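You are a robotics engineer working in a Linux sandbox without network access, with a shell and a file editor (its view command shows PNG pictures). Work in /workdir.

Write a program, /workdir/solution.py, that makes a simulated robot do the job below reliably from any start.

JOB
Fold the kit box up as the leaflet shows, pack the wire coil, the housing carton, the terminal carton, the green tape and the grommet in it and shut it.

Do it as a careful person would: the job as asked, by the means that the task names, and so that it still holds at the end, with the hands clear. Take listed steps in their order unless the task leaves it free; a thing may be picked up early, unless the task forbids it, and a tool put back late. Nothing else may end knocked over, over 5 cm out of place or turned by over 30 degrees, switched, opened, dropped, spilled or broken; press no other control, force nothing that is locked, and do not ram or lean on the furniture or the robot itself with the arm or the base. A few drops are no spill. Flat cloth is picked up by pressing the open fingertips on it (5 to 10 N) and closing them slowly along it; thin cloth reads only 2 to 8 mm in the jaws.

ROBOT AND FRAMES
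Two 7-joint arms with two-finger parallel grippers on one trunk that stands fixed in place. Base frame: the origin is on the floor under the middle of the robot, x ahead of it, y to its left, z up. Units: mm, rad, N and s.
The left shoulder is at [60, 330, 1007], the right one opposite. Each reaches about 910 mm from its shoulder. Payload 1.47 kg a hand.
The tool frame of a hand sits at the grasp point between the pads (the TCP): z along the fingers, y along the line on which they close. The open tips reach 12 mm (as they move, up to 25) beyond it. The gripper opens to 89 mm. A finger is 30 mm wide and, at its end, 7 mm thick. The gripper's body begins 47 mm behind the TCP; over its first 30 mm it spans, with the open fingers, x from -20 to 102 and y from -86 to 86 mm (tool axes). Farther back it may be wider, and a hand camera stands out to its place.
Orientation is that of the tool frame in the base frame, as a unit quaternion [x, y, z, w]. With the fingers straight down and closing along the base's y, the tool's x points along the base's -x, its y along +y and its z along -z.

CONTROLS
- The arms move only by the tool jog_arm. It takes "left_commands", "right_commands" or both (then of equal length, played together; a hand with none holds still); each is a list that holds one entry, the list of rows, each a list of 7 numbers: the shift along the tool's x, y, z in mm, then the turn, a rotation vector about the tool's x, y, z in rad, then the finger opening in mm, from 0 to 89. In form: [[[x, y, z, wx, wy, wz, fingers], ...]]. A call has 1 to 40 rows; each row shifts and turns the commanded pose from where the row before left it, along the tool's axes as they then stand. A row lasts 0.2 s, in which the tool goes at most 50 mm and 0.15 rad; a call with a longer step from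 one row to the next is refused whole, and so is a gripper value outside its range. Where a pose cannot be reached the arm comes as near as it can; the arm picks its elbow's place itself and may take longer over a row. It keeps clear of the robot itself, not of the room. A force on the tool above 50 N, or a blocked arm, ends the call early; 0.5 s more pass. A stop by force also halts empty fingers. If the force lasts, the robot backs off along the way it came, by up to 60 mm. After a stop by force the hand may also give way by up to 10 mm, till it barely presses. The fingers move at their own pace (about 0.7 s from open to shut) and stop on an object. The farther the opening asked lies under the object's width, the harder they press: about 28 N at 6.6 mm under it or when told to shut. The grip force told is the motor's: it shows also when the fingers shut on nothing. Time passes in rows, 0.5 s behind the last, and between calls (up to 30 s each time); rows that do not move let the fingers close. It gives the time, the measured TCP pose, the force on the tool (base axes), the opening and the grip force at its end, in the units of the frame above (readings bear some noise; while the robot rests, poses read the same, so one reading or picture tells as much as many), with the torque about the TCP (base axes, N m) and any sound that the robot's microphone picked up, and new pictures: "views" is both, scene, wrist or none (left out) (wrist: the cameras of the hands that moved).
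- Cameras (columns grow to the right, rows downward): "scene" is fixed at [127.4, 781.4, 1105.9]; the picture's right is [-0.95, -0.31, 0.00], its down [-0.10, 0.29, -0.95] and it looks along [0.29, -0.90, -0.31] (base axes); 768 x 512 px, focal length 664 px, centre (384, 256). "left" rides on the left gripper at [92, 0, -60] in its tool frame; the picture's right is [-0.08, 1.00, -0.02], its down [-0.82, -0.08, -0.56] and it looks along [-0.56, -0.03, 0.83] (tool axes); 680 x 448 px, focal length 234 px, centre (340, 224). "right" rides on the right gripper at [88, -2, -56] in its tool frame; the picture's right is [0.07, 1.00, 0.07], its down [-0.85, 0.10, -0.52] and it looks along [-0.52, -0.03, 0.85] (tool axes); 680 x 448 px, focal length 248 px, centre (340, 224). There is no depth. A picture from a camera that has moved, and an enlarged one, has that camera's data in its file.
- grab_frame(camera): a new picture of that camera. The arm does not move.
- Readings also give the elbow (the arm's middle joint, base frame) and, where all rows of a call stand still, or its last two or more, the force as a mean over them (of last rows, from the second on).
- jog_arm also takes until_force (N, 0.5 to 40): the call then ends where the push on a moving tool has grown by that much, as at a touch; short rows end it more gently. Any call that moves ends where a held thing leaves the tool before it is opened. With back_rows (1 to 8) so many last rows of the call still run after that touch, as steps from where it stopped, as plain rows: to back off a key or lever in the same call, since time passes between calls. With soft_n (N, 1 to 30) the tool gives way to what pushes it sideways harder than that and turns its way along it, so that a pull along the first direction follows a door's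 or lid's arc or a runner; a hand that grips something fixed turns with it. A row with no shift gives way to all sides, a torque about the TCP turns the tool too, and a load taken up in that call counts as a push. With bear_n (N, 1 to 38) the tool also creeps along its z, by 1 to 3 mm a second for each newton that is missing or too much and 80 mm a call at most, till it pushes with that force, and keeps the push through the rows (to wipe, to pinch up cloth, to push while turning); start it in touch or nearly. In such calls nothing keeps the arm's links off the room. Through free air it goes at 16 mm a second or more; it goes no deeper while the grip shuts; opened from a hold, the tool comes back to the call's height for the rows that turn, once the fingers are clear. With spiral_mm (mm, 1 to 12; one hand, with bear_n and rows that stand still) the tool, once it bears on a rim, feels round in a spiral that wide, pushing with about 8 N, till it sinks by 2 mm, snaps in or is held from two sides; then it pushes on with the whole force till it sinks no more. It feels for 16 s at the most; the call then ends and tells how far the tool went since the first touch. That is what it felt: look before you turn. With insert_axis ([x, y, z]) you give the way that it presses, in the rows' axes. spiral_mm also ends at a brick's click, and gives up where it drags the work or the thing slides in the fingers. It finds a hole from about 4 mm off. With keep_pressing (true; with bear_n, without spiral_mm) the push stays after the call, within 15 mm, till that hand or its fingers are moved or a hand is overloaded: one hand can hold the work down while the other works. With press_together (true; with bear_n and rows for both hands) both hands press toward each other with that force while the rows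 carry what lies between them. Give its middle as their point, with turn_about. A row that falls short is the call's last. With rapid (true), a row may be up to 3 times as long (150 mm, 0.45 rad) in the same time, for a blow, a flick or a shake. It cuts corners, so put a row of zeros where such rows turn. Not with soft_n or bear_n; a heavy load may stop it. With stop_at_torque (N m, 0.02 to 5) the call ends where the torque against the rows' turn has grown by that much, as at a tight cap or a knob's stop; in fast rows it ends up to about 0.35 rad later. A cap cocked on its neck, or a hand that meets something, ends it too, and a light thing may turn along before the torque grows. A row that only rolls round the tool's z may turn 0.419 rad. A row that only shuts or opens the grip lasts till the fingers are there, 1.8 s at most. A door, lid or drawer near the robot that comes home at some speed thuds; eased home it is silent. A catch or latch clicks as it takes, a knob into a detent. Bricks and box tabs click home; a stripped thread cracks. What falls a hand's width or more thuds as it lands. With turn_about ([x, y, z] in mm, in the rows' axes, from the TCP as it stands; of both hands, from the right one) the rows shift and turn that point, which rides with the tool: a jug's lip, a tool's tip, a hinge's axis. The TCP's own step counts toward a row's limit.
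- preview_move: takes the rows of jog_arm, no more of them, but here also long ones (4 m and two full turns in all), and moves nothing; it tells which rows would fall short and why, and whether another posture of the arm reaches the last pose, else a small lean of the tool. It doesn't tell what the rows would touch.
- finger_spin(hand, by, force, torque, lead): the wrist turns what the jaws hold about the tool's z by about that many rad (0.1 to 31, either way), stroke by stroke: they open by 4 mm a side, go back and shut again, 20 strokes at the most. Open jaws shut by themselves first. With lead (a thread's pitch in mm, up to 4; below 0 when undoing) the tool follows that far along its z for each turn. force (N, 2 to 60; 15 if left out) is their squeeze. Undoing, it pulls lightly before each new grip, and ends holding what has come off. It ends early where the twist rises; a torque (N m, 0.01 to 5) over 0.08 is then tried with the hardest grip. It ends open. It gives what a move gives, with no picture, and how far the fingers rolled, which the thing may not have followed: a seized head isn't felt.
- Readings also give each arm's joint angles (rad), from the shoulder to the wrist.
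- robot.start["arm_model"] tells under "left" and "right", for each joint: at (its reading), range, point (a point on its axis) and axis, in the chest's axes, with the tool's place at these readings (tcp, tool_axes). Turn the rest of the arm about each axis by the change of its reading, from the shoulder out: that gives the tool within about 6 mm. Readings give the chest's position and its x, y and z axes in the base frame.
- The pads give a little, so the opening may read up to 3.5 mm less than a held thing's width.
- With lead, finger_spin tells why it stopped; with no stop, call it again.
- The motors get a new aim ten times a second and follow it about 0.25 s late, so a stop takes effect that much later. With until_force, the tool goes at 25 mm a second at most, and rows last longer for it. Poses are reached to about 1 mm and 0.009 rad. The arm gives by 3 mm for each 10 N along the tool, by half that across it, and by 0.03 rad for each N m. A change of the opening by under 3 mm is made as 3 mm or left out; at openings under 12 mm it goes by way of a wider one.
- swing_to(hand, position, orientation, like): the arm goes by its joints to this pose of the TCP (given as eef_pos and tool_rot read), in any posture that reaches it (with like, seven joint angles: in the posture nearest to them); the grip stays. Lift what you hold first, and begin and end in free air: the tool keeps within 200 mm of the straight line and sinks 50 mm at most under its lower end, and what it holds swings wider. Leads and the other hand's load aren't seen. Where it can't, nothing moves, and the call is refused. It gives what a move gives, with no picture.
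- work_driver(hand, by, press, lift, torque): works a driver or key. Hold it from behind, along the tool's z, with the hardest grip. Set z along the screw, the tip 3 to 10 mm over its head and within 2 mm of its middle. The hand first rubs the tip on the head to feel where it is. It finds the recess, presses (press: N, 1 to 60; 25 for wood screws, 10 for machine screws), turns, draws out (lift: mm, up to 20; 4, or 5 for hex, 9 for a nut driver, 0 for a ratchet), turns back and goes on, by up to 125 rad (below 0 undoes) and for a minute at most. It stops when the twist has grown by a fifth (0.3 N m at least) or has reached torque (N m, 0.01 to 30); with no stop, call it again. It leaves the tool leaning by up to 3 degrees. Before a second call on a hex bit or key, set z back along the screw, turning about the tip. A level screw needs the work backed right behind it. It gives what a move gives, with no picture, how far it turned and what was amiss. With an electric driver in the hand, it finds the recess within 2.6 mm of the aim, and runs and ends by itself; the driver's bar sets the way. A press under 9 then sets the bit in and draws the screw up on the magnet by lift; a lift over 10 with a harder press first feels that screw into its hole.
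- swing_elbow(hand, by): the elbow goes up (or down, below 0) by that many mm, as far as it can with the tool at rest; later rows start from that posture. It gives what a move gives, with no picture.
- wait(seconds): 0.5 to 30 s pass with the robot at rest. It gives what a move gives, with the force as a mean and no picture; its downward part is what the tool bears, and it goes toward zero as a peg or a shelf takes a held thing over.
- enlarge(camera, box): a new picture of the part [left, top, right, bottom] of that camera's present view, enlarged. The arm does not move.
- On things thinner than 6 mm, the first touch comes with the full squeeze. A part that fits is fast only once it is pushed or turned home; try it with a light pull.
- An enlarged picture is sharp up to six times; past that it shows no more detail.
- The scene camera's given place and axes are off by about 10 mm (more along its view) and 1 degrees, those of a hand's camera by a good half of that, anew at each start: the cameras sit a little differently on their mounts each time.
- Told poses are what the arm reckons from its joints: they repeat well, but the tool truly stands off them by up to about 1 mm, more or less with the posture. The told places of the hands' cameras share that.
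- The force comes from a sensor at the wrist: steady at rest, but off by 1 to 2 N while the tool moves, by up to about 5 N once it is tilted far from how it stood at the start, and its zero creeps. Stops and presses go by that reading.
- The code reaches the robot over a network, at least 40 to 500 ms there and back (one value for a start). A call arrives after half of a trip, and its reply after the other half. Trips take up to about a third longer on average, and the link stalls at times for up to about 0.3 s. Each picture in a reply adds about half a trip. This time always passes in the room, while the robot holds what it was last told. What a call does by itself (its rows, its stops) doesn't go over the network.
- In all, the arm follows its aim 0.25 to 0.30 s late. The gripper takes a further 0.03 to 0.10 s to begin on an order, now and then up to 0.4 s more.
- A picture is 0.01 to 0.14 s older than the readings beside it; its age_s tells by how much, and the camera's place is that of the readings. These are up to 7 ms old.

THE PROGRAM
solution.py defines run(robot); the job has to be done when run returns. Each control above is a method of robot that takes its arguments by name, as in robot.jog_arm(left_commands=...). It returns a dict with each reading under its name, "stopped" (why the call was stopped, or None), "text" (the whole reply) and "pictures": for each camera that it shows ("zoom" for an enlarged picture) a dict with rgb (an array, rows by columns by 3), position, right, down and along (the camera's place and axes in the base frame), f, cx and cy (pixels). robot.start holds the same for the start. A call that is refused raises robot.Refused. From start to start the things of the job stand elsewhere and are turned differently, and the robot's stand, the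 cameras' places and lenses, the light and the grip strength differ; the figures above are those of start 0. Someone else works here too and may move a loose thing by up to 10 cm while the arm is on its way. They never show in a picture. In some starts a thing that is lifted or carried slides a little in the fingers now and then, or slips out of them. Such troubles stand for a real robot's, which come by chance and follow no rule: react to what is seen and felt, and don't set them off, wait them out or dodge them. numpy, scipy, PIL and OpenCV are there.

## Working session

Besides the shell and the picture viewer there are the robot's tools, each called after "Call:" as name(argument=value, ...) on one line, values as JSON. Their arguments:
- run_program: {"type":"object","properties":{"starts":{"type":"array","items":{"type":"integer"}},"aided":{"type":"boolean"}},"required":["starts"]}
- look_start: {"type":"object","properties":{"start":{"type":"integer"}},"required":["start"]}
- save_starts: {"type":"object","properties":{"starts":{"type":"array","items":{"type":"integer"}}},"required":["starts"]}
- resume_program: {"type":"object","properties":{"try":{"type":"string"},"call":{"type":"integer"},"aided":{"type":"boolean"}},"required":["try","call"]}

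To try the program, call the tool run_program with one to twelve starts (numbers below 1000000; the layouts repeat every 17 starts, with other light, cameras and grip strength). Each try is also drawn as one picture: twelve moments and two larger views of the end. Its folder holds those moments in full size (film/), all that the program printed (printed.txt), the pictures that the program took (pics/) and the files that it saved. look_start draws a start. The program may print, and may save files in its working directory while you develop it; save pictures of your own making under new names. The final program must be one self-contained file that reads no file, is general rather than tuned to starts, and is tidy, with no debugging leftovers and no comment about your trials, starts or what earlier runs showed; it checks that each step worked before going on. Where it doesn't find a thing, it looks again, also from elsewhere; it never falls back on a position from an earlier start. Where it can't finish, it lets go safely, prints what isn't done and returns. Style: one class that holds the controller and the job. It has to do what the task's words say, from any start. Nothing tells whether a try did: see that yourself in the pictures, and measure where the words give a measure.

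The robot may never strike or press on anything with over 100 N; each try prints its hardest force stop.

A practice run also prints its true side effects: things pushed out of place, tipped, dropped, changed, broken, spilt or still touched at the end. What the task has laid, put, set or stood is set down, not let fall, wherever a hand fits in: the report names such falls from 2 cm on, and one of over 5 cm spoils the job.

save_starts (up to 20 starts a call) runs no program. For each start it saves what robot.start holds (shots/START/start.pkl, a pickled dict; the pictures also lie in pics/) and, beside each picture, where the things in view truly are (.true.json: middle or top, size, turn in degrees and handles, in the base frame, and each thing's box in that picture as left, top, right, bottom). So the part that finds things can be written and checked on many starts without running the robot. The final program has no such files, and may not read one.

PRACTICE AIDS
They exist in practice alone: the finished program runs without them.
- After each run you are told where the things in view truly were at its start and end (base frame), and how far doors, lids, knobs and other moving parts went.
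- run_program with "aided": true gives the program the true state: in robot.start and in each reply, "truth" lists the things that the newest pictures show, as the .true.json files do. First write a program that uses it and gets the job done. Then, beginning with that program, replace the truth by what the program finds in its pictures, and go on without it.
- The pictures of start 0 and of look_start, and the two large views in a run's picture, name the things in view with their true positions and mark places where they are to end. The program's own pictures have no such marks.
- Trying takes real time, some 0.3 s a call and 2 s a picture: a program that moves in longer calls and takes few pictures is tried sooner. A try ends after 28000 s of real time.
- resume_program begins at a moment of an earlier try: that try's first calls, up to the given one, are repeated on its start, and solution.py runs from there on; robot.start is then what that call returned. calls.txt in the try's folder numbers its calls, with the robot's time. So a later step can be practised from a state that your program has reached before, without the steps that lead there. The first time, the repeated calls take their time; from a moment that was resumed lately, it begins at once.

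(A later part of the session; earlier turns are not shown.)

```bash
cd /workdir && cat src/22_pictures.py src/30_motion.py
```

```text
def blank_outline():
    """Points along the edge of the flat blank, and their outward directions."""
    corners = np.array([(u, v, 0) for u, v in HALF_OUTLINE] + [(-u, v, 0) for u, v in HALF_OUTLINE[-2::-1]])
    points, normals = [], []
    for a, b in zip(corners, corners[1:]):
        n = int(np.linalg.norm(b - a) / 5)
        points += [a + (b - a) * (i + .5) / n for i in range(n)]
        normals += [unit(np.cross(b - a, Z))] * n
    return np.array(points), np.array(normals)


OUTLINE, OUTWARD = blank_outline()


def project(view, points):
    """Columns and rows of base frame points in a picture."""
    d = (points - view['eye']) @ view['axes']
    return view['centre'] + view['f'] * d[..., :2] / np.maximum(d[..., 2:], 1)


def unproject(view, pixels, z):
    """The points at this height that the pixels show."""
    rays = np.c_[(pixels - view['centre']) / view['f'], np.ones(len(pixels))] @ view['axes'].T
    return view['eye'] + rays * (z - view['eye'][2]) / np.minimum(rays[:, 2:], -1e-3)


def corrected(view, error):
    """The view with its camera shifted, turned and zoomed by these multiples of the usual errors."""
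    return dict(view, eye=view['eye'] + view['axes'] @ error[:3] * 5, f=view['f'] * (1 + error[6] * .012),
                axes=view['axes'] @ Rotation.from_rotvec(error[3:6] * .01).as_matrix())


def sample(image, pixels):
    """The values of an image at these pixels; NaN outside it."""
    flat = np.float32(pixels).reshape(-1, pixels.shape[-2], 2)
    values = cv2.remap(np.float32(image), flat, None, cv2.INTER_LINEAR, borderValue=(np.nan,) * 4)
    return values.reshape(pixels.shape[:-1] + image.shape[2:])


def look_up(chart, points):
    """The values of a map of the room at base frame points."""
    cells = (points[..., :2] - GRID[0, 0, :2]) / CELL
    return ndimage.map_coordinates(chart, np.moveaxis(cells, -1, 0), order=1, mode='nearest')


def morph(mask, operation, size):
    kernel = cv2.getStructuringElement(cv2.MORPH_ELLIPSE, (int(size) | 1,) * 2)
    return cv2.morphologyEx(np.uint8(mask), operation, kernel) > 0


def depth_in(mask):
    """How far each cell of the map lies inside the mask; below zero outside it."""
    return (ndimage.distance_transform_edt(mask) - ndimage.distance_transform_edt(~mask)) * CELL


def near_edge(mask):
    """The straight line, x over y, that bounds a region of the map toward the robot."""
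    columns = np.flatnonzero(mask.sum(0) > 20)
    x, y = GRID[mask.argmax(0)[columns], columns, :2].T
    lines = [np.polyfit(y[[i, k]], x[[i, k]], 1) for i, k in itertools.combinations(range(0, len(x), 6), 2)]
    return max(lines, key=lambda line: np.sum(abs(np.polyval(line, y) - x) < 6) - np.sum(np.polyval(line, y) > x + 15))


def unhidden(view):
    """The picture with NaN where the hands may be."""
    mask = np.zeros(view['rgb'].shape[:2], np.uint8)
    for hand, (tcp, R, gap) in view['hands'].items():
        tip, blocks = tip_length(gap), [[(-25, 25), (-55, 55), (-70, -42)]]
        for side in (1, -1):
            blocks += [[(-20, 20), (side * (gap / 2 - 6), side * (gap / 2 + 19)), (tip - 50, tip + 7)],
                       [(-20, 20), (side * (gap / 2 - 10), side * 90), (-50, tip - 38)]]
        if hand != view['hand']:
            blocks += [[(-60, 115), (-55, 55), (-125, -45)], [(-70, 70), (-70, 70), (-300, -120)]]
        for block in blocks:
            corners = tcp + np.array(list(itertools.product(*block))) @ R.T
            corners = corners[(corners - view['eye']) @ view['axes'][:, 2] > 10]
            if len(corners) > 2:
                cv2.fillConvexPoly(mask, cv2.convexHull(np.int32(project(view, corners))), 1)
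    return np.where(mask[..., None], np.float32('nan'), cv2.GaussianBlur(np.float32(view['rgb']), (0, 0), .7))


def search_blank(views, z, flat):
    """The rough place and turn at which the flat part of the outline best matches brown-to-green edges."""
    slopes = np.zeros(GRID.shape[:2] + (2,), np.float32)
    for view in views:
        red, green, _ = np.moveaxis(sample(view['clear'], project(view, GRID + Z * z)), -1, 0)
        slope = np.nan_to_num(np.dstack(np.gradient(ndimage.gaussian_filter(np.log((green + 20) / (red + 20)), 1.2))))
        slopes += slope / (np.linalg.norm(slope, axis=-1, keepdims=True) + .05)
    half = 80
    slopes, best = np.pad(slopes, ((half, half), (half, half), (0, 0))), (0, None, None)
    for yaw in range(-90, 270, 2):
        R, stencil = turn(Z, yaw)[:2], np.zeros((2 * half + 1, 2 * half + 1, 2), np.float32)
        stencil[tuple(np.int32(np.rint(R @ OUTLINE[flat].T / CELL)) + half)] = OUTWARD[flat] @ R.T
        _, score, _, (column, row) = cv2.minMaxLoc(cv2.matchTemplate(slopes, stencil, cv2.TM_CCORR))
        if score >= best[0]:
            best = score, GRID[row, column] + Z * z, yaw
    return best[1:]


def card_edges(view, points, normals, reach):
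    """Where card gives way to table near each point: pixels, their normals, and which were found."""
    pixels = project(view, points)
    across = (project(view, points + np.cross(Z, normals)) - pixels)[:, ::-1] * [-1, 1]
    across /= np.linalg.norm(across, axis=1, keepdims=True) + 1e-9
    steps = np.arange(-reach - 4, reach + 4.1, .5)
    red, green, _ = np.moveaxis(sample(view['clear'], pixels[:, None] + across[:, None] * steps[:, None]), -1, 0)
    redness = np.nan_to_num((red - green) / (np.mean(red + green, axis=1, keepdims=True) + 10))
    drop = -ndimage.gaussian_filter1d(redness, 2, axis=1, order=1)
    each, peak = np.arange(len(points)), 8 + drop[:, 8:-8].argmax(1)
    before, top, after = (drop[each, peak + k] for k in (-1, 0, 1))
    shift = (before - after) / (2 * (before - 2 * top + after) - 1e-9)
    contrast = green[each, peak + 6] / (green[each, peak - 6] + 1)
    found = (top > .008) & (abs(shift) < 1) & (contrast > .6) & (contrast < 1.55)
    return pixels + across * (steps[peak] + shift.clip(-1, 1) / 2)[:, None], across, found


def tints(view, table_points):
    """Redness, blueness and lightness of each pixel, as log ratios to the table top round it."""
    red, green, blue = np.moveaxis(np.log(view['clear'] + 8), -1, 0)
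    tint = np.dstack([red - green, blue - green, green])
    tint -= np.nanmedian(sample(tint, project(view, table_points)), 0)
    bare = (abs(tint) < [.1, .1, .5]).all(-1, keepdims=True)
    sums = cv2.blur(cv2.blur(np.dstack([np.nan_to_num(tint) * bare, bare]), (61, 61)), (61, 61))
    return tint - sums[..., :3] / (sums[..., 3:] + .02)


def colours(tint, card):
    """A mask for each colour of the job; card is the tint of the blank."""
    red, blue, light = np.moveaxis(tint, -1, 0)
    return {'table': (np.hypot(red, blue) < .07) & (abs(light + .15) < .4),
            'floor': (red < .05) & (blue < .2),
            'card': (abs(red - card[0]) < card[0] / 2) & (abs(blue - card[1]) < .12) & (abs(light + .3) < .7),
            'red': red > .72,
            'white': (light > .22) & (red - blue < .6 * (card[0] - card[1])) & (red > -.05),
            'yellow': (blue < card[1] - .16) & (red > .08) & (red < .65),
            'green': (red < -.14) & (blue < .03),
            'black': (light < -.55) & (abs(red - .2) < .3) & (blue > -.08)}


def sightings(view, name, z):
    """The blobs of a view that look like this part lying on a table of this height."""
    part, masks = PARTS[name], view['colours']
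    scale = view['f'] / (view['eye'][2] - z)
    carton = part.colour in ('white', 'yellow')
    mask = masks['white'] | masks['yellow'] if carton else masks[part.colour]
    mask = morph(morph(mask, cv2.MORPH_CLOSE, (20 if part.colour == 'red' else 5) * scale + 1), cv2.MORPH_OPEN, 3)
    for contour in cv2.findContours(np.uint8(mask), cv2.RETR_LIST, cv2.CHAIN_APPROX_NONE)[0]:
        hull = cv2.convexHull(contour)
        rim = np.float32(unproject(view, hull[:, 0], z + part.widest)[:, :2])
        middle, size, angle = cv2.minAreaRect(rim)
        if size[0] < size[1]:
            size, angle = size[::-1], angle + 90
        middle = np.array([*middle, z])
        slant = np.linalg.norm((middle - view['eye'])[:2]) / (view['eye'][2] - z)
        if not (.7 * part.size[1] < size[0] < 1.2 * part.size[0] + 30 * slant and size[1] > .7 * part.size[2]):
            continue
        inside = cv2.fillConvexPoly(np.zeros(mask.shape, np.uint8), hull, 1) > 0
        ring = morph(inside, cv2.MORPH_DILATE, 8 + 16 * scale) & ~morph(inside, cv2.MORPH_DILATE, 4 + 6 * scale)
        alone = (masks['table'] | masks['card'])[ring].mean()
        cut_off = np.isnan(np.pad(view['clear'][1:-1, 1:-1, 0], 1, constant_values=np.nan)[ring]).any()
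        if cut_off or alone < .5 or mask[inside].mean() < .35:
            continue
        if carton and (masks['yellow'][inside].mean() > .02) != (part.colour == 'yellow'):
            continue
        odd = abs(np.log(np.divide(size, part.size[:2]))).sum()
        yield Sighting(slant + 2 * (1 - alone) + 2 * odd, middle, size, angle)


class KitBoxJob:
    def __init__(self, robot):
        self.robot = robot
        self.now = dict(robot.start)
        self.gap = dict.fromkeys(HANDS, OPEN)
        self.sent, self.arm, self.mount, self.press_axis = {}, {}, {}, {}
        self.lens_error = {hand: np.zeros(7) for hand in HANDS}
        chest = np.array(robot.start['chest position'])
        for hand in HANDS:
            self.sync(hand)
            arm = {key: np.array(value, float) for key, value in robot.start['arm_model'][hand].items()}
            arm.update(point=arm['point'] + chest, tcp=arm['tcp'] + chest, tool_axes=arm['tool_axes'].T)
            self.arm[hand] = arm
            self.mount[hand] = self.tool(hand).T @ (robot.start['pictures'][hand]['position'] - self.tcp(hand))
        self.set_pose([0, 0, 740], Y)
        self.flat = np.ones(len(OUTLINE), bool)
        self.bare = self.card_tint = self.inland = self.room = None
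        self.parts, self.folded = {}, False

    # ------------------------------------------------------------------ readings

    def tcp(self, hand):
        return np.array(self.now[hand + '_eef_pos'], float)

    def tool(self, hand):
        return Rotation.from_quat(self.now[hand + '_tool_rot']).as_matrix()

    def width(self, hand):
        return self.now[hand + '_gripper_width']

    def force(self, hand):
        return np.array(self.now[hand + '_ft_force'], float)

    def torque(self, hand):
        return np.array(self.now[hand + '_ft_torque'], float)

    def joints(self, hand):
        return np.array(self.now[hand + '_joint angles'], float)

    def shoulder(self, hand):
        return self.arm[hand]['point'][0]

    def tip(self, hand):
        """The point between the fingertips, in the box frame."""
        return self.to_box(self.tcp(hand) + self.tool(hand)[:, 2] * tip_length(self.width(hand)))

    def to_base(self, points):
        return self.origin + np.asarray(points, float) @ self.frame.T

    def to_box(self, points):
        return (points - self.origin) @ self.frame

    def give(self, hand):
        """How far the fingertips yield to a force, in mm for each N."""
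        _, R, J = forward(self.arm[hand], self.joints(hand))
        J = J[:3] + np.cross(J[3:].T, R[:, 2] * tip_length(0)).T
        return J @ np.diag([1.1] * 4 + [1.5] * 3) @ J.T / 1e6 + R @ np.diag([.13, .13, .26]) @ R.T

    # ------------------------------------------------------------------ motion

    def sync(self, hand):
        self.sent[hand] = self.tcp(hand), self.tool(hand)

    def aim(self, tip, R, gap=0, step=None):
        """The waypoint for a place of the fingertips and tool axes given in the box frame."""
        R = axes(self.frame @ R[:, 2], self.frame @ R[:, 0])
        return Aim(self.to_base(tip) - R[:, 2] * tip_length(gap), R, gap, step)

    def path(self, hand, aims, step, swing):
        """One pose for each row through the waypoints, rolling the way that the wrist allows."""
        (p, R), gap, q, poses = self.sent[hand], self.gap[hand], self.joints(hand), []
        arm = self.arm[hand]
        for aim in aims:
            goal, Q = p if aim.p is None else aim.p, R if aim.R is None else aim.R
            gap = gap if aim.gap is None else aim.gap
            quat = Rotation.from_matrix(R.T @ Q).as_quat()
            roll = wrap(2 * np.degrees(np.arctan2(quat[2], quat[3])))
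            lean = Rotation.from_matrix(R.T @ Q @ turn(Z, -roll)).as_rotvec()
            options = []
            for roll in (roll, roll - np.copysign(360, roll)):
                n = int(np.ceil(max(.5, np.linalg.norm(goal - p) / (aim.step or step),
                                    np.hypot(np.linalg.norm(lean), np.radians(roll)) / swing)))
                leg = [Aim(p + (goal - p) * t, R @ Rotation.from_rotvec(lean * t).as_matrix() @ turn(Z, roll * t), gap)
                       for t in np.arange(1, n + 1) / n]
                end = q
                for pose in leg[2::3] + leg[-1:]:
                    end = inverse(arm, end, pose.p, pose.R, 3)
                options.append((abs(end[6]), leg, end))
                if abs(end[6]) < np.pi or n < 3:
                    break
            _, leg, q = min(options, key=lambda option: option[0])
            poses += leg
            p, R = goal, Q
        return poses

    def move_both(self, plans, step=45, swing=.14, **options):
        """Plays waypoints for one or both hands; tells whether they ran to their end."""
        paths = {hand: self.path(hand, aims, step, swing) for hand, aims in plans.items()}
        length = max(map(len, paths.values()))
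        for first in range(0, length, 40):
            rows = {}
            for hand, path in paths.items():
                part = (path + path[-1:] * (length - len(path)))[first:first + 40]
                rows[hand + '_commands'] = [[
                    [*map(float, R.T @ (b.p - p)), *map(float, Rotation.from_matrix(R.T @ b.R).as_rotvec()),
                     float(np.clip(b.gap, 0, OPEN))] for (p, R, *_), b in zip([self.sent[hand]] + part, part)]]
                self.sent[hand], self.gap[hand] = part[-1][:2], part[-1].gap
            self.note(self.robot.jog_arm(**rows, **options))
            for hand in paths:
                lag = np.linalg.norm(self.tcp(hand) - self.sent[hand][0])
                if self.now['stopped'] or 'bear_n' in options:
                    self.sync(hand)
                elif lag > 6 + 1.2 * np.linalg.norm(self.force(hand)):
                    self.sync(hand)
                    self.now['stopped'] = f'the {hand} arm fell short by {lag:.0f} mm'
            if self.now['stopped']:
                return False
        return True

    def note(self, reply):
        self.now.update({'heard': '', 'stopped': None, **reply})

    def try_move(self, hand, *aims, **options):
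        return self.move_both({hand: aims}, **options)

    def move(self, hand, *aims, **options):
        if not self.try_move(hand, *aims, **options):
            raise RuntimeError(f'a move was stopped: {self.now["stopped"]}')

    def wait(self, seconds):
        self.note(self.robot.wait(seconds=seconds))

    def travel(self, hand, aim, height):
        """Goes up, across with the fingertips at least this high over the table, and down to the aim."""
        self.sync(hand)
        floor = [-np.inf, -np.inf, self.origin[2] + height + tip_length(0)]
        self.move(hand, Aim(np.maximum(self.tcp(hand), floor)), Aim(np.maximum(aim.p, floor), aim.R, aim.gap), aim)

    def touch(self, hand, depth, step=1.5, force=2):
        """Goes down by up to this depth; tells whether the hand met something."""
        return not self.try_move(hand, Aim(self.sent[hand][0] - Z * depth), step=step, until_force=force)

    def park(self, *hands):
        """Puts the hands up beside the work, with the elbows over the shoulders."""
        for hand in hands:
            place = np.array([480, 390 * SIDE[hand], self.origin[2] + 320])
            if np.linalg.norm(self.tcp(hand) - place) > 20:
                self.travel(hand, Aim(place, upright(X), OPEN), 220)
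            q = self.joints(hand)
            if abs(q[2]) > .4:
                self.note(self.robot.swing_to(
                    hand=hand, position=self.now[hand + '_eef_pos'], orientation=self.now[hand + '_tool_rot'],
                    like=[float(angle) for angle in (q[0] + q[2], q[1], 0, q[3], 0, q[5], q[6])]))
                self.sync(hand)

    def reach(self, hand, points):
        return np.linalg.norm((points - self.shoulder(hand))[..., :2], axis=-1)

    def bearing(self, hand, point):
        return heading(point - self.shoulder(hand))

    def nearer(self, point):
        return min(HANDS, key=lambda hand: self.reach(hand, point))

    def ease(self, hand, point):
        """The lean toward the shoulder that a downward hand needs to get to a far point."""
        return turn(level(self.bearing(hand, point) - 90), max(0, self.reach(hand, point) - REACH) / 4.5)
```

```bash
cd /workdir && cat src/40_sight.py src/50_handling.py src/60_layout.py; cat exp/h.py exp/r.py; cat v/pack.txt
```

```text
    # ------------------------------------------------------------------ sight

    def photo(self, hand):
        """A view from a hand's camera."""
        self.wait(.5)
        picture = self.robot.grab_frame(camera=hand)['pictures'][hand]
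        view = dict(hand=hand, rgb=picture['rgb'], eye=np.array(picture['position'], float), f=picture['f'],
                    axes=np.column_stack([picture['right'], picture['down'], picture['along']]),
                    centre=np.array([picture['cx'], picture['cy']]) - .5,
                    hands={h: (self.tcp(h), self.tool(h), self.width(h)) for h in HANDS})
        view = corrected(view, self.lens_error[hand])
        return dict(view, clear=unhidden(view))

    def overhead(self, hand, eye, bearing, tilt):
        """The waypoint that puts a hand's camera at this place; at a tilt of 30 it looks straight down."""
        R = upright(level(bearing), level(bearing), -tilt)
        return Aim(eye - R @ self.mount[hand], R, OPEN)

    def look_down(self, hand, point, height=280):
        """A view from right above a point of the table."""
        reach, bearing = self.reach(hand, point), self.bearing(hand, point)
        eye = point + level(bearing) * (np.clip(reach, 430, 850) - reach) + Z * height
        self.travel(hand, self.overhead(hand, eye, bearing, np.interp(reach, [430, 600], [0, 30])), 175)
        return self.photo(hand)

    def set_pose(self, origin, to_lid):
        """Sets the box frame, with u pointing away from the robot."""
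        across = np.cross(to_lid, Z)
        self.origin = np.array(origin, float)
        self.frame = np.column_stack([across * np.copysign(1, across[0]), to_lid, Z])
        self.rear, self.front = HANDS if to_lid[1] > 0 else HANDS[::-1]

    def fit_blank(self, views, reaches, calibrate=False):
        """Fits the box frame, and if asked the cameras' errors, to the flat part of the outline.

        Returns the share of the visible outline that matches in the worst view, and the errors.
        """
        origin, frame = self.origin, self.frame

        def model(x, view):
            view = corrected(view, x[3:].reshape(2, 7)[HANDS.index(view['hand'])]) if calibrate else view
            R = turn(Z, x[2]) @ frame
            points, normals = origin + [*x[:2], 0] + OUTLINE[self.flat] @ R.T, OUTWARD[self.flat] @ R.T
            points[:, 2] += CARD * (np.sum((view['eye'] - points) * normals, 1) < 0)
            return view, points, normals

        def misses(x):
            return [np.sum((pixels - project(*model(x, view)[:2])) * across, 1)[found]
                    for view, (pixels, across, found) in zip(views, edges)]

        x = np.zeros(17 if calibrate else 3)
        weights = np.r_[[.02] * 3, [.7] * 14][:len(x)]
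        for reach in reaches:
            edges = [card_edges(*model(x, view), reach) for view in views]
            x = optimize.least_squares(lambda x: np.r_[np.concatenate(misses(x)) / .3, x * weights], x,
                                       loss='cauchy' if reach < 4 else 'soft_l1', max_nfev=20).x
        self.set_pose(origin + [*x[:2], 0], turn(Z, x[2]) @ frame[:, 1])
        visible = [np.isfinite(sample(view['clear'], pixels)[:, 0]).sum() for view, (pixels, _, _) in zip(views, edges)]
        return min(np.sum(abs(miss) < 1.5) / max(n, 50) for miss, n in zip(misses(x), visible)), x[3:].reshape(-1, 7)

    def classify(self, view):
        """Adds the colour masks to a view."""
        points = self.to_base(OUTLINE + OUTWARD * 12) if self.bare is None else self.bare
        tint = tints(view, points)
        if self.card_tint is None:
            self.card_tint = np.nanmedian(sample(tint, project(view, self.to_base(OUTLINE - OUTWARD * 12))), 0)
        return dict(view, colours=colours(tint, self.card_tint))

    def chart(self, views):
        """Maps how far each place lies inside the table's edge, and how far from anything tall."""
        cells = GRID + Z * self.origin[2]

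        def seen(mask_of):
            return np.any([morph(sample(mask_of(view), project(view, cells)) > .5, cv2.MORPH_OPEN, 3)
                           for view in views], 0)

        table = seen(lambda view: view['colours']['table'])
        known = (flat_distance(self.to_box(cells)) < 10) | (self.part_distance(cells) < 30)
        pieces, _ = ndimage.label(morph(table, cv2.MORPH_OPEN, 7) | known)
        table &= np.isin(pieces, pieces[known])
        before = GRID[..., 0] < np.polyval(near_edge(table), GRID[..., 1])
        hull = cv2.convexHull(np.int32(np.argwhere(table & ~before)[:, ::-1]))
        top = cv2.fillConvexPoly(np.zeros(table.shape, np.uint8), hull, 1) > 0
        walls = seen(lambda view: np.isfinite(view['clear'][..., 0])) & ~seen(lambda view: view['colours']['floor'])
        tall = morph(np.where(top, ~(table | known), walls & ~before), cv2.MORPH_OPEN, 7)
        pieces, _ = ndimage.label(tall)
        self.inland = depth_in(top)
        self.room = depth_in(~np.isin(pieces, pieces[tall & (self.inland > -20)]))
        self.bare = cells[table & (self.inland > 15)][::7]

    def note_parts(self, views, names=PARTS, doubt=4):
        """Keeps the best sighting of each part; returns the names of those that were not seen."""
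        missing = []
        for name in names:
            found = [seen for view in views for seen in sightings(view, name, self.origin[2])
                     if seen.doubt < doubt and (self.inland is None or look_up(self.inland, seen.middle[None]) > -5)]
            if found:
                self.parts[name] = min(found, key=lambda seen: seen.doubt)
            else:
                missing.append(name)
        return missing

    def locate(self, hand, view=None):
        """Measures where the box lies now."""
        pose = self.origin, self.frame[:, 1]
        for attempt in range(3):
            if attempt == 2:
                self.move(hand, Aim(self.tcp(hand) + Z * 100))
            view = view if view and attempt < 2 else self.photo(hand)
            if attempt:
                origin, yaw = search_blank([view], self.origin[2], self.flat)
                self.set_pose(origin, level(yaw + 90))
            if self.fit_blank([view], (12, 6, 3))[0] > .6:
                return
            self.set_pose(*pose)
        raise RuntimeError('the box is not to be seen')

    def wide_views(self):
        self.move_both({hand: [self.overhead(hand, np.array([590, 290 * SIDE[hand], self.origin[2] + 450]), 0, 25)]
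                        for hand in HANDS})
        return [self.photo(hand) for hand in HANDS]

    def survey(self):
        """Finds the blank, feels the table's height, calibrates the cameras and maps the table."""
        self.move_both({hand: [Aim(np.maximum(self.tcp(hand), [0, -np.inf, 1060])),
                               Aim(np.array([470, 250 * SIDE[hand], 1090]))] for hand in HANDS})
        first = [self.photo(hand) for hand in HANDS]
        for _ in range(3):
            wide, close, heights = self.wide_views(), [], []
            origin, yaw = search_blank(wide, self.origin[2], self.flat)
            self.set_pose(origin, level(yaw + 90))
            self.park(*HANDS)
            for hand in HANDS:
                middle = self.to_base([0, 85, 0])
                bearing = self.bearing(hand, middle)
                self.travel(hand, Aim(self.origin + Z * 60, upright(level(bearing)), 0), 150)
                if not self.touch(hand, 70, step=3, force=3):
                    raise RuntimeError('the table was not felt')
                heights.append(self.tip(hand)[2] - CARD)
                for side in (bearing - 80, bearing + 80):
                    self.travel(hand, self.overhead(hand, middle + level(side) * 50 + Z * 300, side, 20), 100)
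                    close.append(self.photo(hand))
                self.park(hand)
            self.origin[2] += np.mean(heights)
            match, errors = self.fit_blank(wide + close, (14, 7, 3, 3), calibrate=True)
            if match > .5 and np.ptp(heights) < 2.5:
                break
        else:
            raise RuntimeError('the blank was not found')
        self.lens_error = dict(zip(HANDS, errors))
        views = [self.classify(corrected(view, self.lens_error[view['hand']])) for view in close + wide + first]
        missing = self.note_parts(views)
        self.chart(views)
        for name in missing:
            views += self.seek(name)
            self.chart(views)

    def seek(self, name):
        """Looks over the table, piece by piece, until a part is seen; returns the views."""
        places = [np.array([x, y, self.origin[2]]) for y in (-400, 400, -130, 130) for x in (500, 700)]
        if name in self.parts:
            places.sort(key=lambda place: np.linalg.norm(place - self.parts[name].middle))
        views = []
        for place in places:
            hand = self.nearer(place)
            self.park(OTHER[hand])
            views.append(self.classify(self.look_down(hand, place, 420)))
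            if not self.note_parts(views[-1:], [name]):
                return views
        raise RuntimeError(f'the {name} is not to be seen')

    # ------------------------------------------------------------------ handling the parts

    def part_distance(self, points, but=None):
        """The level distance of base frame points from the nearest part."""
        distance = np.full(points.shape[:-1], np.inf)
        for name, seen in self.parts.items():
            if name != but:
                local = (points - seen.middle) @ turn(Z, seen.angle)
                length, width = np.divide(seen.size, 2)
                distance = np.minimum(distance, slab_distance(local, length, -width, width) if 'carton' in name
                                      else np.linalg.norm(local[..., :2], axis=-1) - length)
        return distance

    def best_grip(self, hand, name, folded):
        """The grip with the most room round the hand, if the box is folded or flat. The coil is taken by its wall."""
        seen = self.parts[name]
        bearing = self.bearing(hand, seen.middle)
        oblong = seen.size[0] > 1.25 * seen.size[1] or 'carton' in name
        width = seen.size[1] * (.32 if name == 'wire coil' else 1)
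        offsets = np.array([1, -1]) * (seen.size[1] - width) / 2 if name == 'wire coil' else [0]
        grips = []
        for angle, offset, play in itertools.product(range(0, 360, 180 if oblong else 15), offsets, (20, 10)):
            angle += seen.angle
            spot = seen.middle + level(angle + 90) * offset
            R = self.ease(hand, spot) @ upright(level(angle))
            gap = min(OPEN, width + play)
            fingers = spot + np.array([(x, side * (gap / 2 + y), 0) for x in (-15, 0, 15) for y in (0, 13)
                                       for side in (1, -1)]) @ R.T
            body = spot + np.array([(x, side * y, -70) for x, y in ((0, 86), (112, 35), (-57, 30)) for side in (1, -1)]) @ R.T
            low, high = self.part_distance(fingers, name).min(), look_up(self.room, body).min() + 10
            if folded:
                low = min(low, abs(slab_distance(self.to_box(fingers), 91, -93, 92)).min() - 3)
                high = min(high, slab_distance(self.to_box(body), 90, 150, 315).min() - 10)
            room = min(low - 2, high / 3, 140 - abs(wrap(angle - bearing)))
            worth = min(room, 8) + play / 4 - abs(wrap(angle - bearing)) / 60 - 60 * abs(R[2, 1])
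            grips.append(Grip(worth, room, spot, R, gap, width))
        return max(grips, key=lambda grip: grip.worth)

    def inspect(self, name):
        """Looks at a part from right above it, and at its neighbours; returns the hand that looked."""
        for _ in range(5):
            expected = self.parts[name].middle
            hand = self.nearer(expected)
            self.park(OTHER[hand])
            view = self.classify(self.look_down(hand, expected))
            self.note_parts([view], doubt=1)
            if self.note_parts([view], [name]):
                self.seek(name)
            elif np.linalg.norm(self.parts[name].middle - expected) < 20:
                return hand
        raise RuntimeError(f'the {name} does not keep still')

    def footing(self, point):
        """The top of the table or of the card at this place."""
        return np.array([*point[:2], self.origin[2] + CARD * (flat_distance(self.to_box(point)) < 0)])

    def headroom(self, start, end):
        """The height that clears everything between two places."""
        way = self.to_box(np.linspace(start, end, 30))
        if not self.folded:
            return 45
        return np.max(np.interp(way[:, 1], [60, 230], [RIM + 14, 165]) * (slab_distance(way, 90, -95, 315) < 70),
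                      initial=45)

    def take(self, hand, name, grip):
        """Closes the hand on a part; returns the TCP's place from the part's foot, or None at a miss."""
        foot = self.footing(self.parts[name].middle)
        clearance = PARTS[name].grip_height + 15 * abs(grip.R[2, 0]) + grip.width / 2 * abs(grip.R[2, 1])
        tcp = np.array([*grip.spot[:2], foot[2] + clearance]) - grip.R[:, 2] * tip_length(grip.width)
        self.travel(hand, Aim(tcp + Z * 36, grip.R, grip.gap), self.headroom(self.tcp(hand), tcp) + 40)
        if self.touch(hand, 36, step=5, force=4):
            self.move(hand, Aim(self.tcp(hand) + Z * 1.5))
            if self.tcp(hand)[2] > tcp[2] + 8:
                return None
        for squeeze in (4, 7.5, 11):
            self.move(hand, Aim(gap=grip.width - squeeze), STAY)
            if self.holds(hand):
                return self.sent[hand][0] - foot if abs(self.width(hand) - grip.width) < 8 else None
        return None

    def holds(self, hand):
        return self.now[hand + '_grip_force'] > 8

    def set_down(self, hand, tcp, R):
        """Carries what the hand holds to a pose and lowers it till it stands; tells whether it is still held."""
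        self.sync(hand)
        start = self.tcp(hand)
        up = Z * self.headroom(start, tcp)
        if not (self.try_move(hand, Aim(start + up), Aim(tcp + up, R), Aim(tcp + Z * 60), step=30) and self.holds(hand)):
            return False
        if not (self.touch(hand, 54, step=5, force=3) or self.touch(hand, 14, force=2.5)):
            return False
        return True

    def transfer(self, name, destination):
        """Takes a part and sets it down; destination gives its new middle and turn for a hand and a grip."""
        hand = self.inspect(name)
        grip = self.best_grip(hand, name, self.folded)
        middle, angle = destination(hand, grip)
        held = self.take(hand, name, grip)
        done = False
        if held is not None:
            change = self.ease(hand, middle) @ turn(Z, angle)
            done = self.set_down(hand, self.footing(middle) + change @ held, change @ grip.R)
        self.sync(hand)
        self.move(hand, Aim(gap=self.width(hand) + 8), STAY)
        self.move(hand, Aim(self.tcp(hand) + Z * 65), step=20)
        if done:
            self.parts[name] = self.parts[name]._replace(middle=middle, angle=self.parts[name].angle + angle)
        return done

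    # ------------------------------------------------------------------ making room

    def swept_distance(self, points, origin, frame):
        """How far points are from the blank on its way to a pose, and from the fingers that lift its edges there."""
        angle = wrap(heading(frame[:, 1]) - heading(self.frame[:, 1]))
        local = (points - origin) @ frame
        distances = [slab_distance(local, 185, -50, 70), slab_distance(local, 45, -245, 0)]
        for t in np.linspace(0, 1, 7):
            between = self.origin + (origin - self.origin) * t
            distances.append(flat_distance((points - between) @ turn(Z, angle * t) @ self.frame))
        return np.min(distances, 0)

    def in_the_way(self, origin, frame):
        distances = self.swept_distance(np.array([seen.middle for seen in self.parts.values()]), origin, frame)
        return [name for name, distance in zip(self.parts, distances) if distance < self.parts[name].size[0] / 2 + 10]

    def strain(self, origins, frame):
        """How much these poses lack table under the box, room for the hands and reach."""
        def at(*points):
            return origins[:, None] + np.array([(u, v, 0) for u, v in points]) @ frame.T

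        lacks = [(3, 22 - look_up(self.inland, at((-92, -97), (-92, 97), (-40, -215), (-20, 330)))),
                 (3, 45 - look_up(self.room, at((195, -30), (195, 15), (195, 60), (160, -150), (160, 150), (100, 250),
                                                (0, -300), (60, 400), (40, 500), (20, 600), (0, 650)))),
                 (.1, 110 - look_up(self.room, at(*[(170, v) for v in range(-200, 501, 70)], (0, 620)))),
                 (2, np.minimum(*(self.reach(hand, at((165, 10))) for hand in HANDS)) + 10 - REACH),
                 (.3, self.reach(self.front, at((140, -130), (50, 50))) - REACH),
                 (.3, self.reach(self.rear, at((140, 130), (50, -50))) - REACH),
                 (.3, 330 - self.reach(self.front, at((-165, 10), (0, -225)))),
                 (.3, 380 - self.reach(self.rear, at((0, 450), (0, 600))))]
        return sum(weight * lack.max(1).clip(0) for weight, lack in lacks)

    def work_pose(self):
        """The nearest pose of the blank in which both hands can do every fold."""
        origins = self.origin + np.array(list(itertools.product(range(-150, 151, 10), range(-300, 301, 15), [0])))
        skew = wrap(heading(self.frame[:, 1]) - 90, 180)
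        options = []
        for angle in range(-100, 101, 4):
            if abs(skew + angle) < 22:
                frame = turn(Z, angle) @ self.frame
                shift = np.linalg.norm(origins - self.origin, axis=1) + 3 * abs(angle)
                cost = self.strain(origins, frame) + shift / 25 + 8 * (shift > 0) + max(0, abs(skew + angle) - 10)
                options += [(cost[i] + 5 * len(self.in_the_way(origins[i], frame)), origins[i], frame)
                            for i in np.argsort(cost)[:40]]
        return min(options, key=lambda option: option[0])[1:]

    def free_spot(self, hand, name, origin, frame):
        """A place near a part where it is easy to take and clear of the box and of its way to this pose."""
        seen = self.parts[name]
        cells, radius = GRID + Z * self.origin[2], seen.size[0] / 2
        reach = self.reach(hand, cells)
        slack = np.min([self.inland - radius - 25, self.room - 120, reach - 370, REACH - 20 - reach,
                        self.swept_distance(cells, origin, frame) - radius - 25,
                        slab_distance((cells - origin) @ frame, 90, 150, 315) - 110,
                        self.part_distance(cells, name) - radius - 40], 0)
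        merit = 20 * slack.clip(max=0) - np.linalg.norm(cells - seen.middle, axis=-1)
        return cells[np.unravel_index(merit.argmax(), merit.shape)]

    def set_aside(self, name, origin, frame):
        self.transfer(name, lambda hand, grip: (self.free_spot(hand, name, origin, frame), 0))

    def drag(self, origin, frame):
        """Slides the blank to a pose under the fingertips of both hands."""
        places = {self.rear: 75 * V, self.front: -170 * V}

        def fingers(z, step=None):
            return {hand: [self.aim(place + Z * z, upright(U, unit(place), 25), 0, step)]
                    for hand, place in places.items()}

        self.park(self.front)
        for hand, (aim,) in fingers(110).items():
            self.travel(hand, aim, 110)
        self.move_both(fingers(15))
        self.move_both(fingers(CARD - 4, 3))
        start, to_lid = self.origin, self.frame[:, 1]
        angle = wrap(heading(frame[:, 1]) - heading(to_lid))
        plans = {hand: [] for hand in HANDS}
        for t in np.linspace(.1, 1, 10):
            self.set_pose(start + (origin - start) * t, turn(Z, angle * t) @ to_lid)
            for hand, aims in fingers(CARD - 4, 8).items():
                plans[hand] += aims
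        self.move_both(plans)
        self.move_both({hand: [Aim(self.tcp(hand) + Z * 110)] for hand in HANDS}, step=20)

    def measure(self):
        """Locates the box from above its lid."""
        self.travel(self.rear, self.aim([0, 250, 190], upright(-V, V, 35), OPEN), 100)
        self.locate(self.rear)

    def lay_out(self):
        """Moves parts aside and slides the blank to where it can be folded."""
        origin, frame = self.work_pose()
        for _ in range(14):
            blocking = self.in_the_way(origin, frame)
            if blocking:
                self.set_aside(blocking[0], origin, frame)
                continue
            self.park(self.front)
            self.measure()
            if np.linalg.norm(self.origin - origin) < 6 and self.frame[:, 1] @ frame[:, 1] > cos(2):
                return
            if not self.in_the_way(origin, frame):
                self.drag(origin, frame)
        raise RuntimeError('the blank could not be brought into reach')


import pickle, traceback, time, os
np.set_printoptions(precision=1, suppress=True, linewidth=220)
SH={'left side':'LS','right side':'RS','left front ear':'lfe','right front ear':'rfe','left back ear':'lbe','right back ear':'rbe','front wall':'FW','wall top':'top','inner wall':'in','back wall':'BW','lid':'lid','lid flap':'flap','left lid wing':'lw','right lid wing':'rw'}
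LOG=open('log.txt','w')
def log(*a): print(*a,file=LOG,flush=True)
class Spy:
    def __init__(s,r,n=0): s.r=r; s.n=n; s.start=r.start; s.Refused=r.Refused; s.T={}; s.live={}; s.ey=0; s.fmax=0; s.take(r.start)
    def take(s,r):
        if 'truth' in r: s.live={t['name']:t for t in r['truth']}; s.T.update(s.live)
        if 'right_elbow' in r: s.ey=min(s.ey,r['right_elbow'][1])
    def __getattr__(s,k):
        def f(**kw):
            s.n+=1; r=getattr(s.r,k)(**kw); s.take(r)
            if r.get('stopped') and 'changed by as much' not in r['text'] or r.get('heard'): log('   !',s.n,r.get('stopped'),r.get('heard'))
            return r
        return f
def show(j,tag,h=None):
    S=j.robot; last=j.__dict__.setdefault('last',{}); ch={k:v['now'] for k,v in sorted(S.live.items()) if 'now' in v and abs(v['now']-last.get(k,0))>1.5}; last.update(ch); t=S.live.get('kit box')
    log('%d t%.0f'%(S.n,j.now['time_s']),tag,*((h[0],j.tip(h),j.force(h)@j.frame,'w%.1f/%.0f'%(j.width(h),j.now[h+'_grip_force'])) if h else ()),' '.join('%s %.0f'%(SH[k[8:]],v) for k,v in ch.items()),
        *(('box',j.to_box(np.array(t['centre']))[:2],'%.1f'%wrap(t['yaw']+90-heading(j.frame[:,1]),180),'T%d'%t['tilt'] if t['tilt'] else '') if t else ()))
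def trace(name,extra=None):
    f=getattr(KitBoxJob,name)
    def g(j,*a,**k):
        r=f(j,*a,**k); h=a[0] if a and isinstance(a[0],str) and a[0] in HANDS else None
        show(j,'  '+name+' '+' '.join(x for x in a if isinstance(x,str) and x not in HANDS)+(' '+str(extra(j,r,*a,**k)) if extra else ''),h); return r
    setattr(KitBoxJob,name,g)
def parterr(j,n):
    t=j.robot.T.get(n); s=j.parts.get(n)
    return s and '%s %s d%.1f'%(s.middle[:2].round(),np.array(s.size).round(),s.doubt)+(' err %s %s'%((s.middle-t['centre'])[:2],'T%d'%t['tilt'] if t.get('tilt') else '') if t else '')
trace('fit_blank',lambda j,r,*a,**k:'%.2f %s'%(r[0],r[1].ravel() if len(r[1]) else ''))
trace('inspect',lambda j,r,n:parterr(j,n)); trace('seek'); trace('drag')
trace('take',lambda j,r,h,n,g:'%s room%.0f w%.1f'%(r,g.room,g.width)); trace('set_down',lambda j,r,h,tcp,*a:'%s dz%.1f'%(r,j.tcp(h)[2]-tcp[2])); trace('transfer',lambda j,r,n,*a:'%s %s'%(r,parterr(j,n)))
trace('work_pose',lambda j,r:'%s %.0f -> %s %.0f strain %.0f'%(j.origin,heading(j.frame[:,1])-90,r[0],heading(r[1][:,1])-90,j.strain(r[0][None],r[1])[0]))
trace('survey',lambda j,r:'dz %.1f '%(j.origin[2]-j.robot.T.get('kit box',{}).get('foot_top_z',[0])[0])+' | '.join(parterr(j,n) or '-' for n in PARTS))
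VIEWS=[]
_photo=KitBoxJob.photo
def photo(j,h):
    v=_photo(j,h); VIEWS.append(dict({k:x for k,x in v.items() if k!='clear'},n=j.robot.n,truth=dict(j.robot.live),origin=j.origin.copy(),frame=j.frame.copy(),flat=j.flat.copy())); return v
KitBoxJob.photo=photo
def play(robot,steps,resume=None):
    S=Spy(robot)
    if resume:
        j=KitBoxJob.__new__(KitBoxJob); d=pickle.load(open(resume,'rb')); S.n=d.pop('n'); S.T=dict(d.pop('T'),**S.T); j.__dict__.update(d,robot=S,parts={k:Sighting(*v) for k,v in d['parts'].items()}); j.note(robot.start)
    else: j=KitBoxJob(S)
    done=[]
    try:
        for s in steps:
            (getattr(j,s) if isinstance(s,str) else lambda:s(j))(); name=s if isinstance(s,str) else s.__name__
            show(j,'== '+name); done.append('%s:%d'%(name,S.n))
            pickle.dump(dict(j.__dict__,robot=None,n=S.n,T=S.T,parts={k:tuple(v) for k,v in j.parts.items()},now={k:v for k,v in j.now.items() if k!='pictures'}),open('state_%s.pkl'%name,'wb'))
    except Exception as e:
        log(traceback.format_exc()); print('FAILED',S.n,repr(e)[:200],[f.name for f in traceback.extract_tb(e.__traceback__)][1:])
        for h in HANDS: show(j,'fail',h); log(j.joints(h))
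    pickle.dump(VIEWS,open('views.pkl','wb')); print(*done,'elbow %.0f'%S.ey); return j
def run(robot):
    print(os.path.exists('/workdir/NOTES.md'),os.getcwd())
    play(robot,['survey','lay_out'])
```

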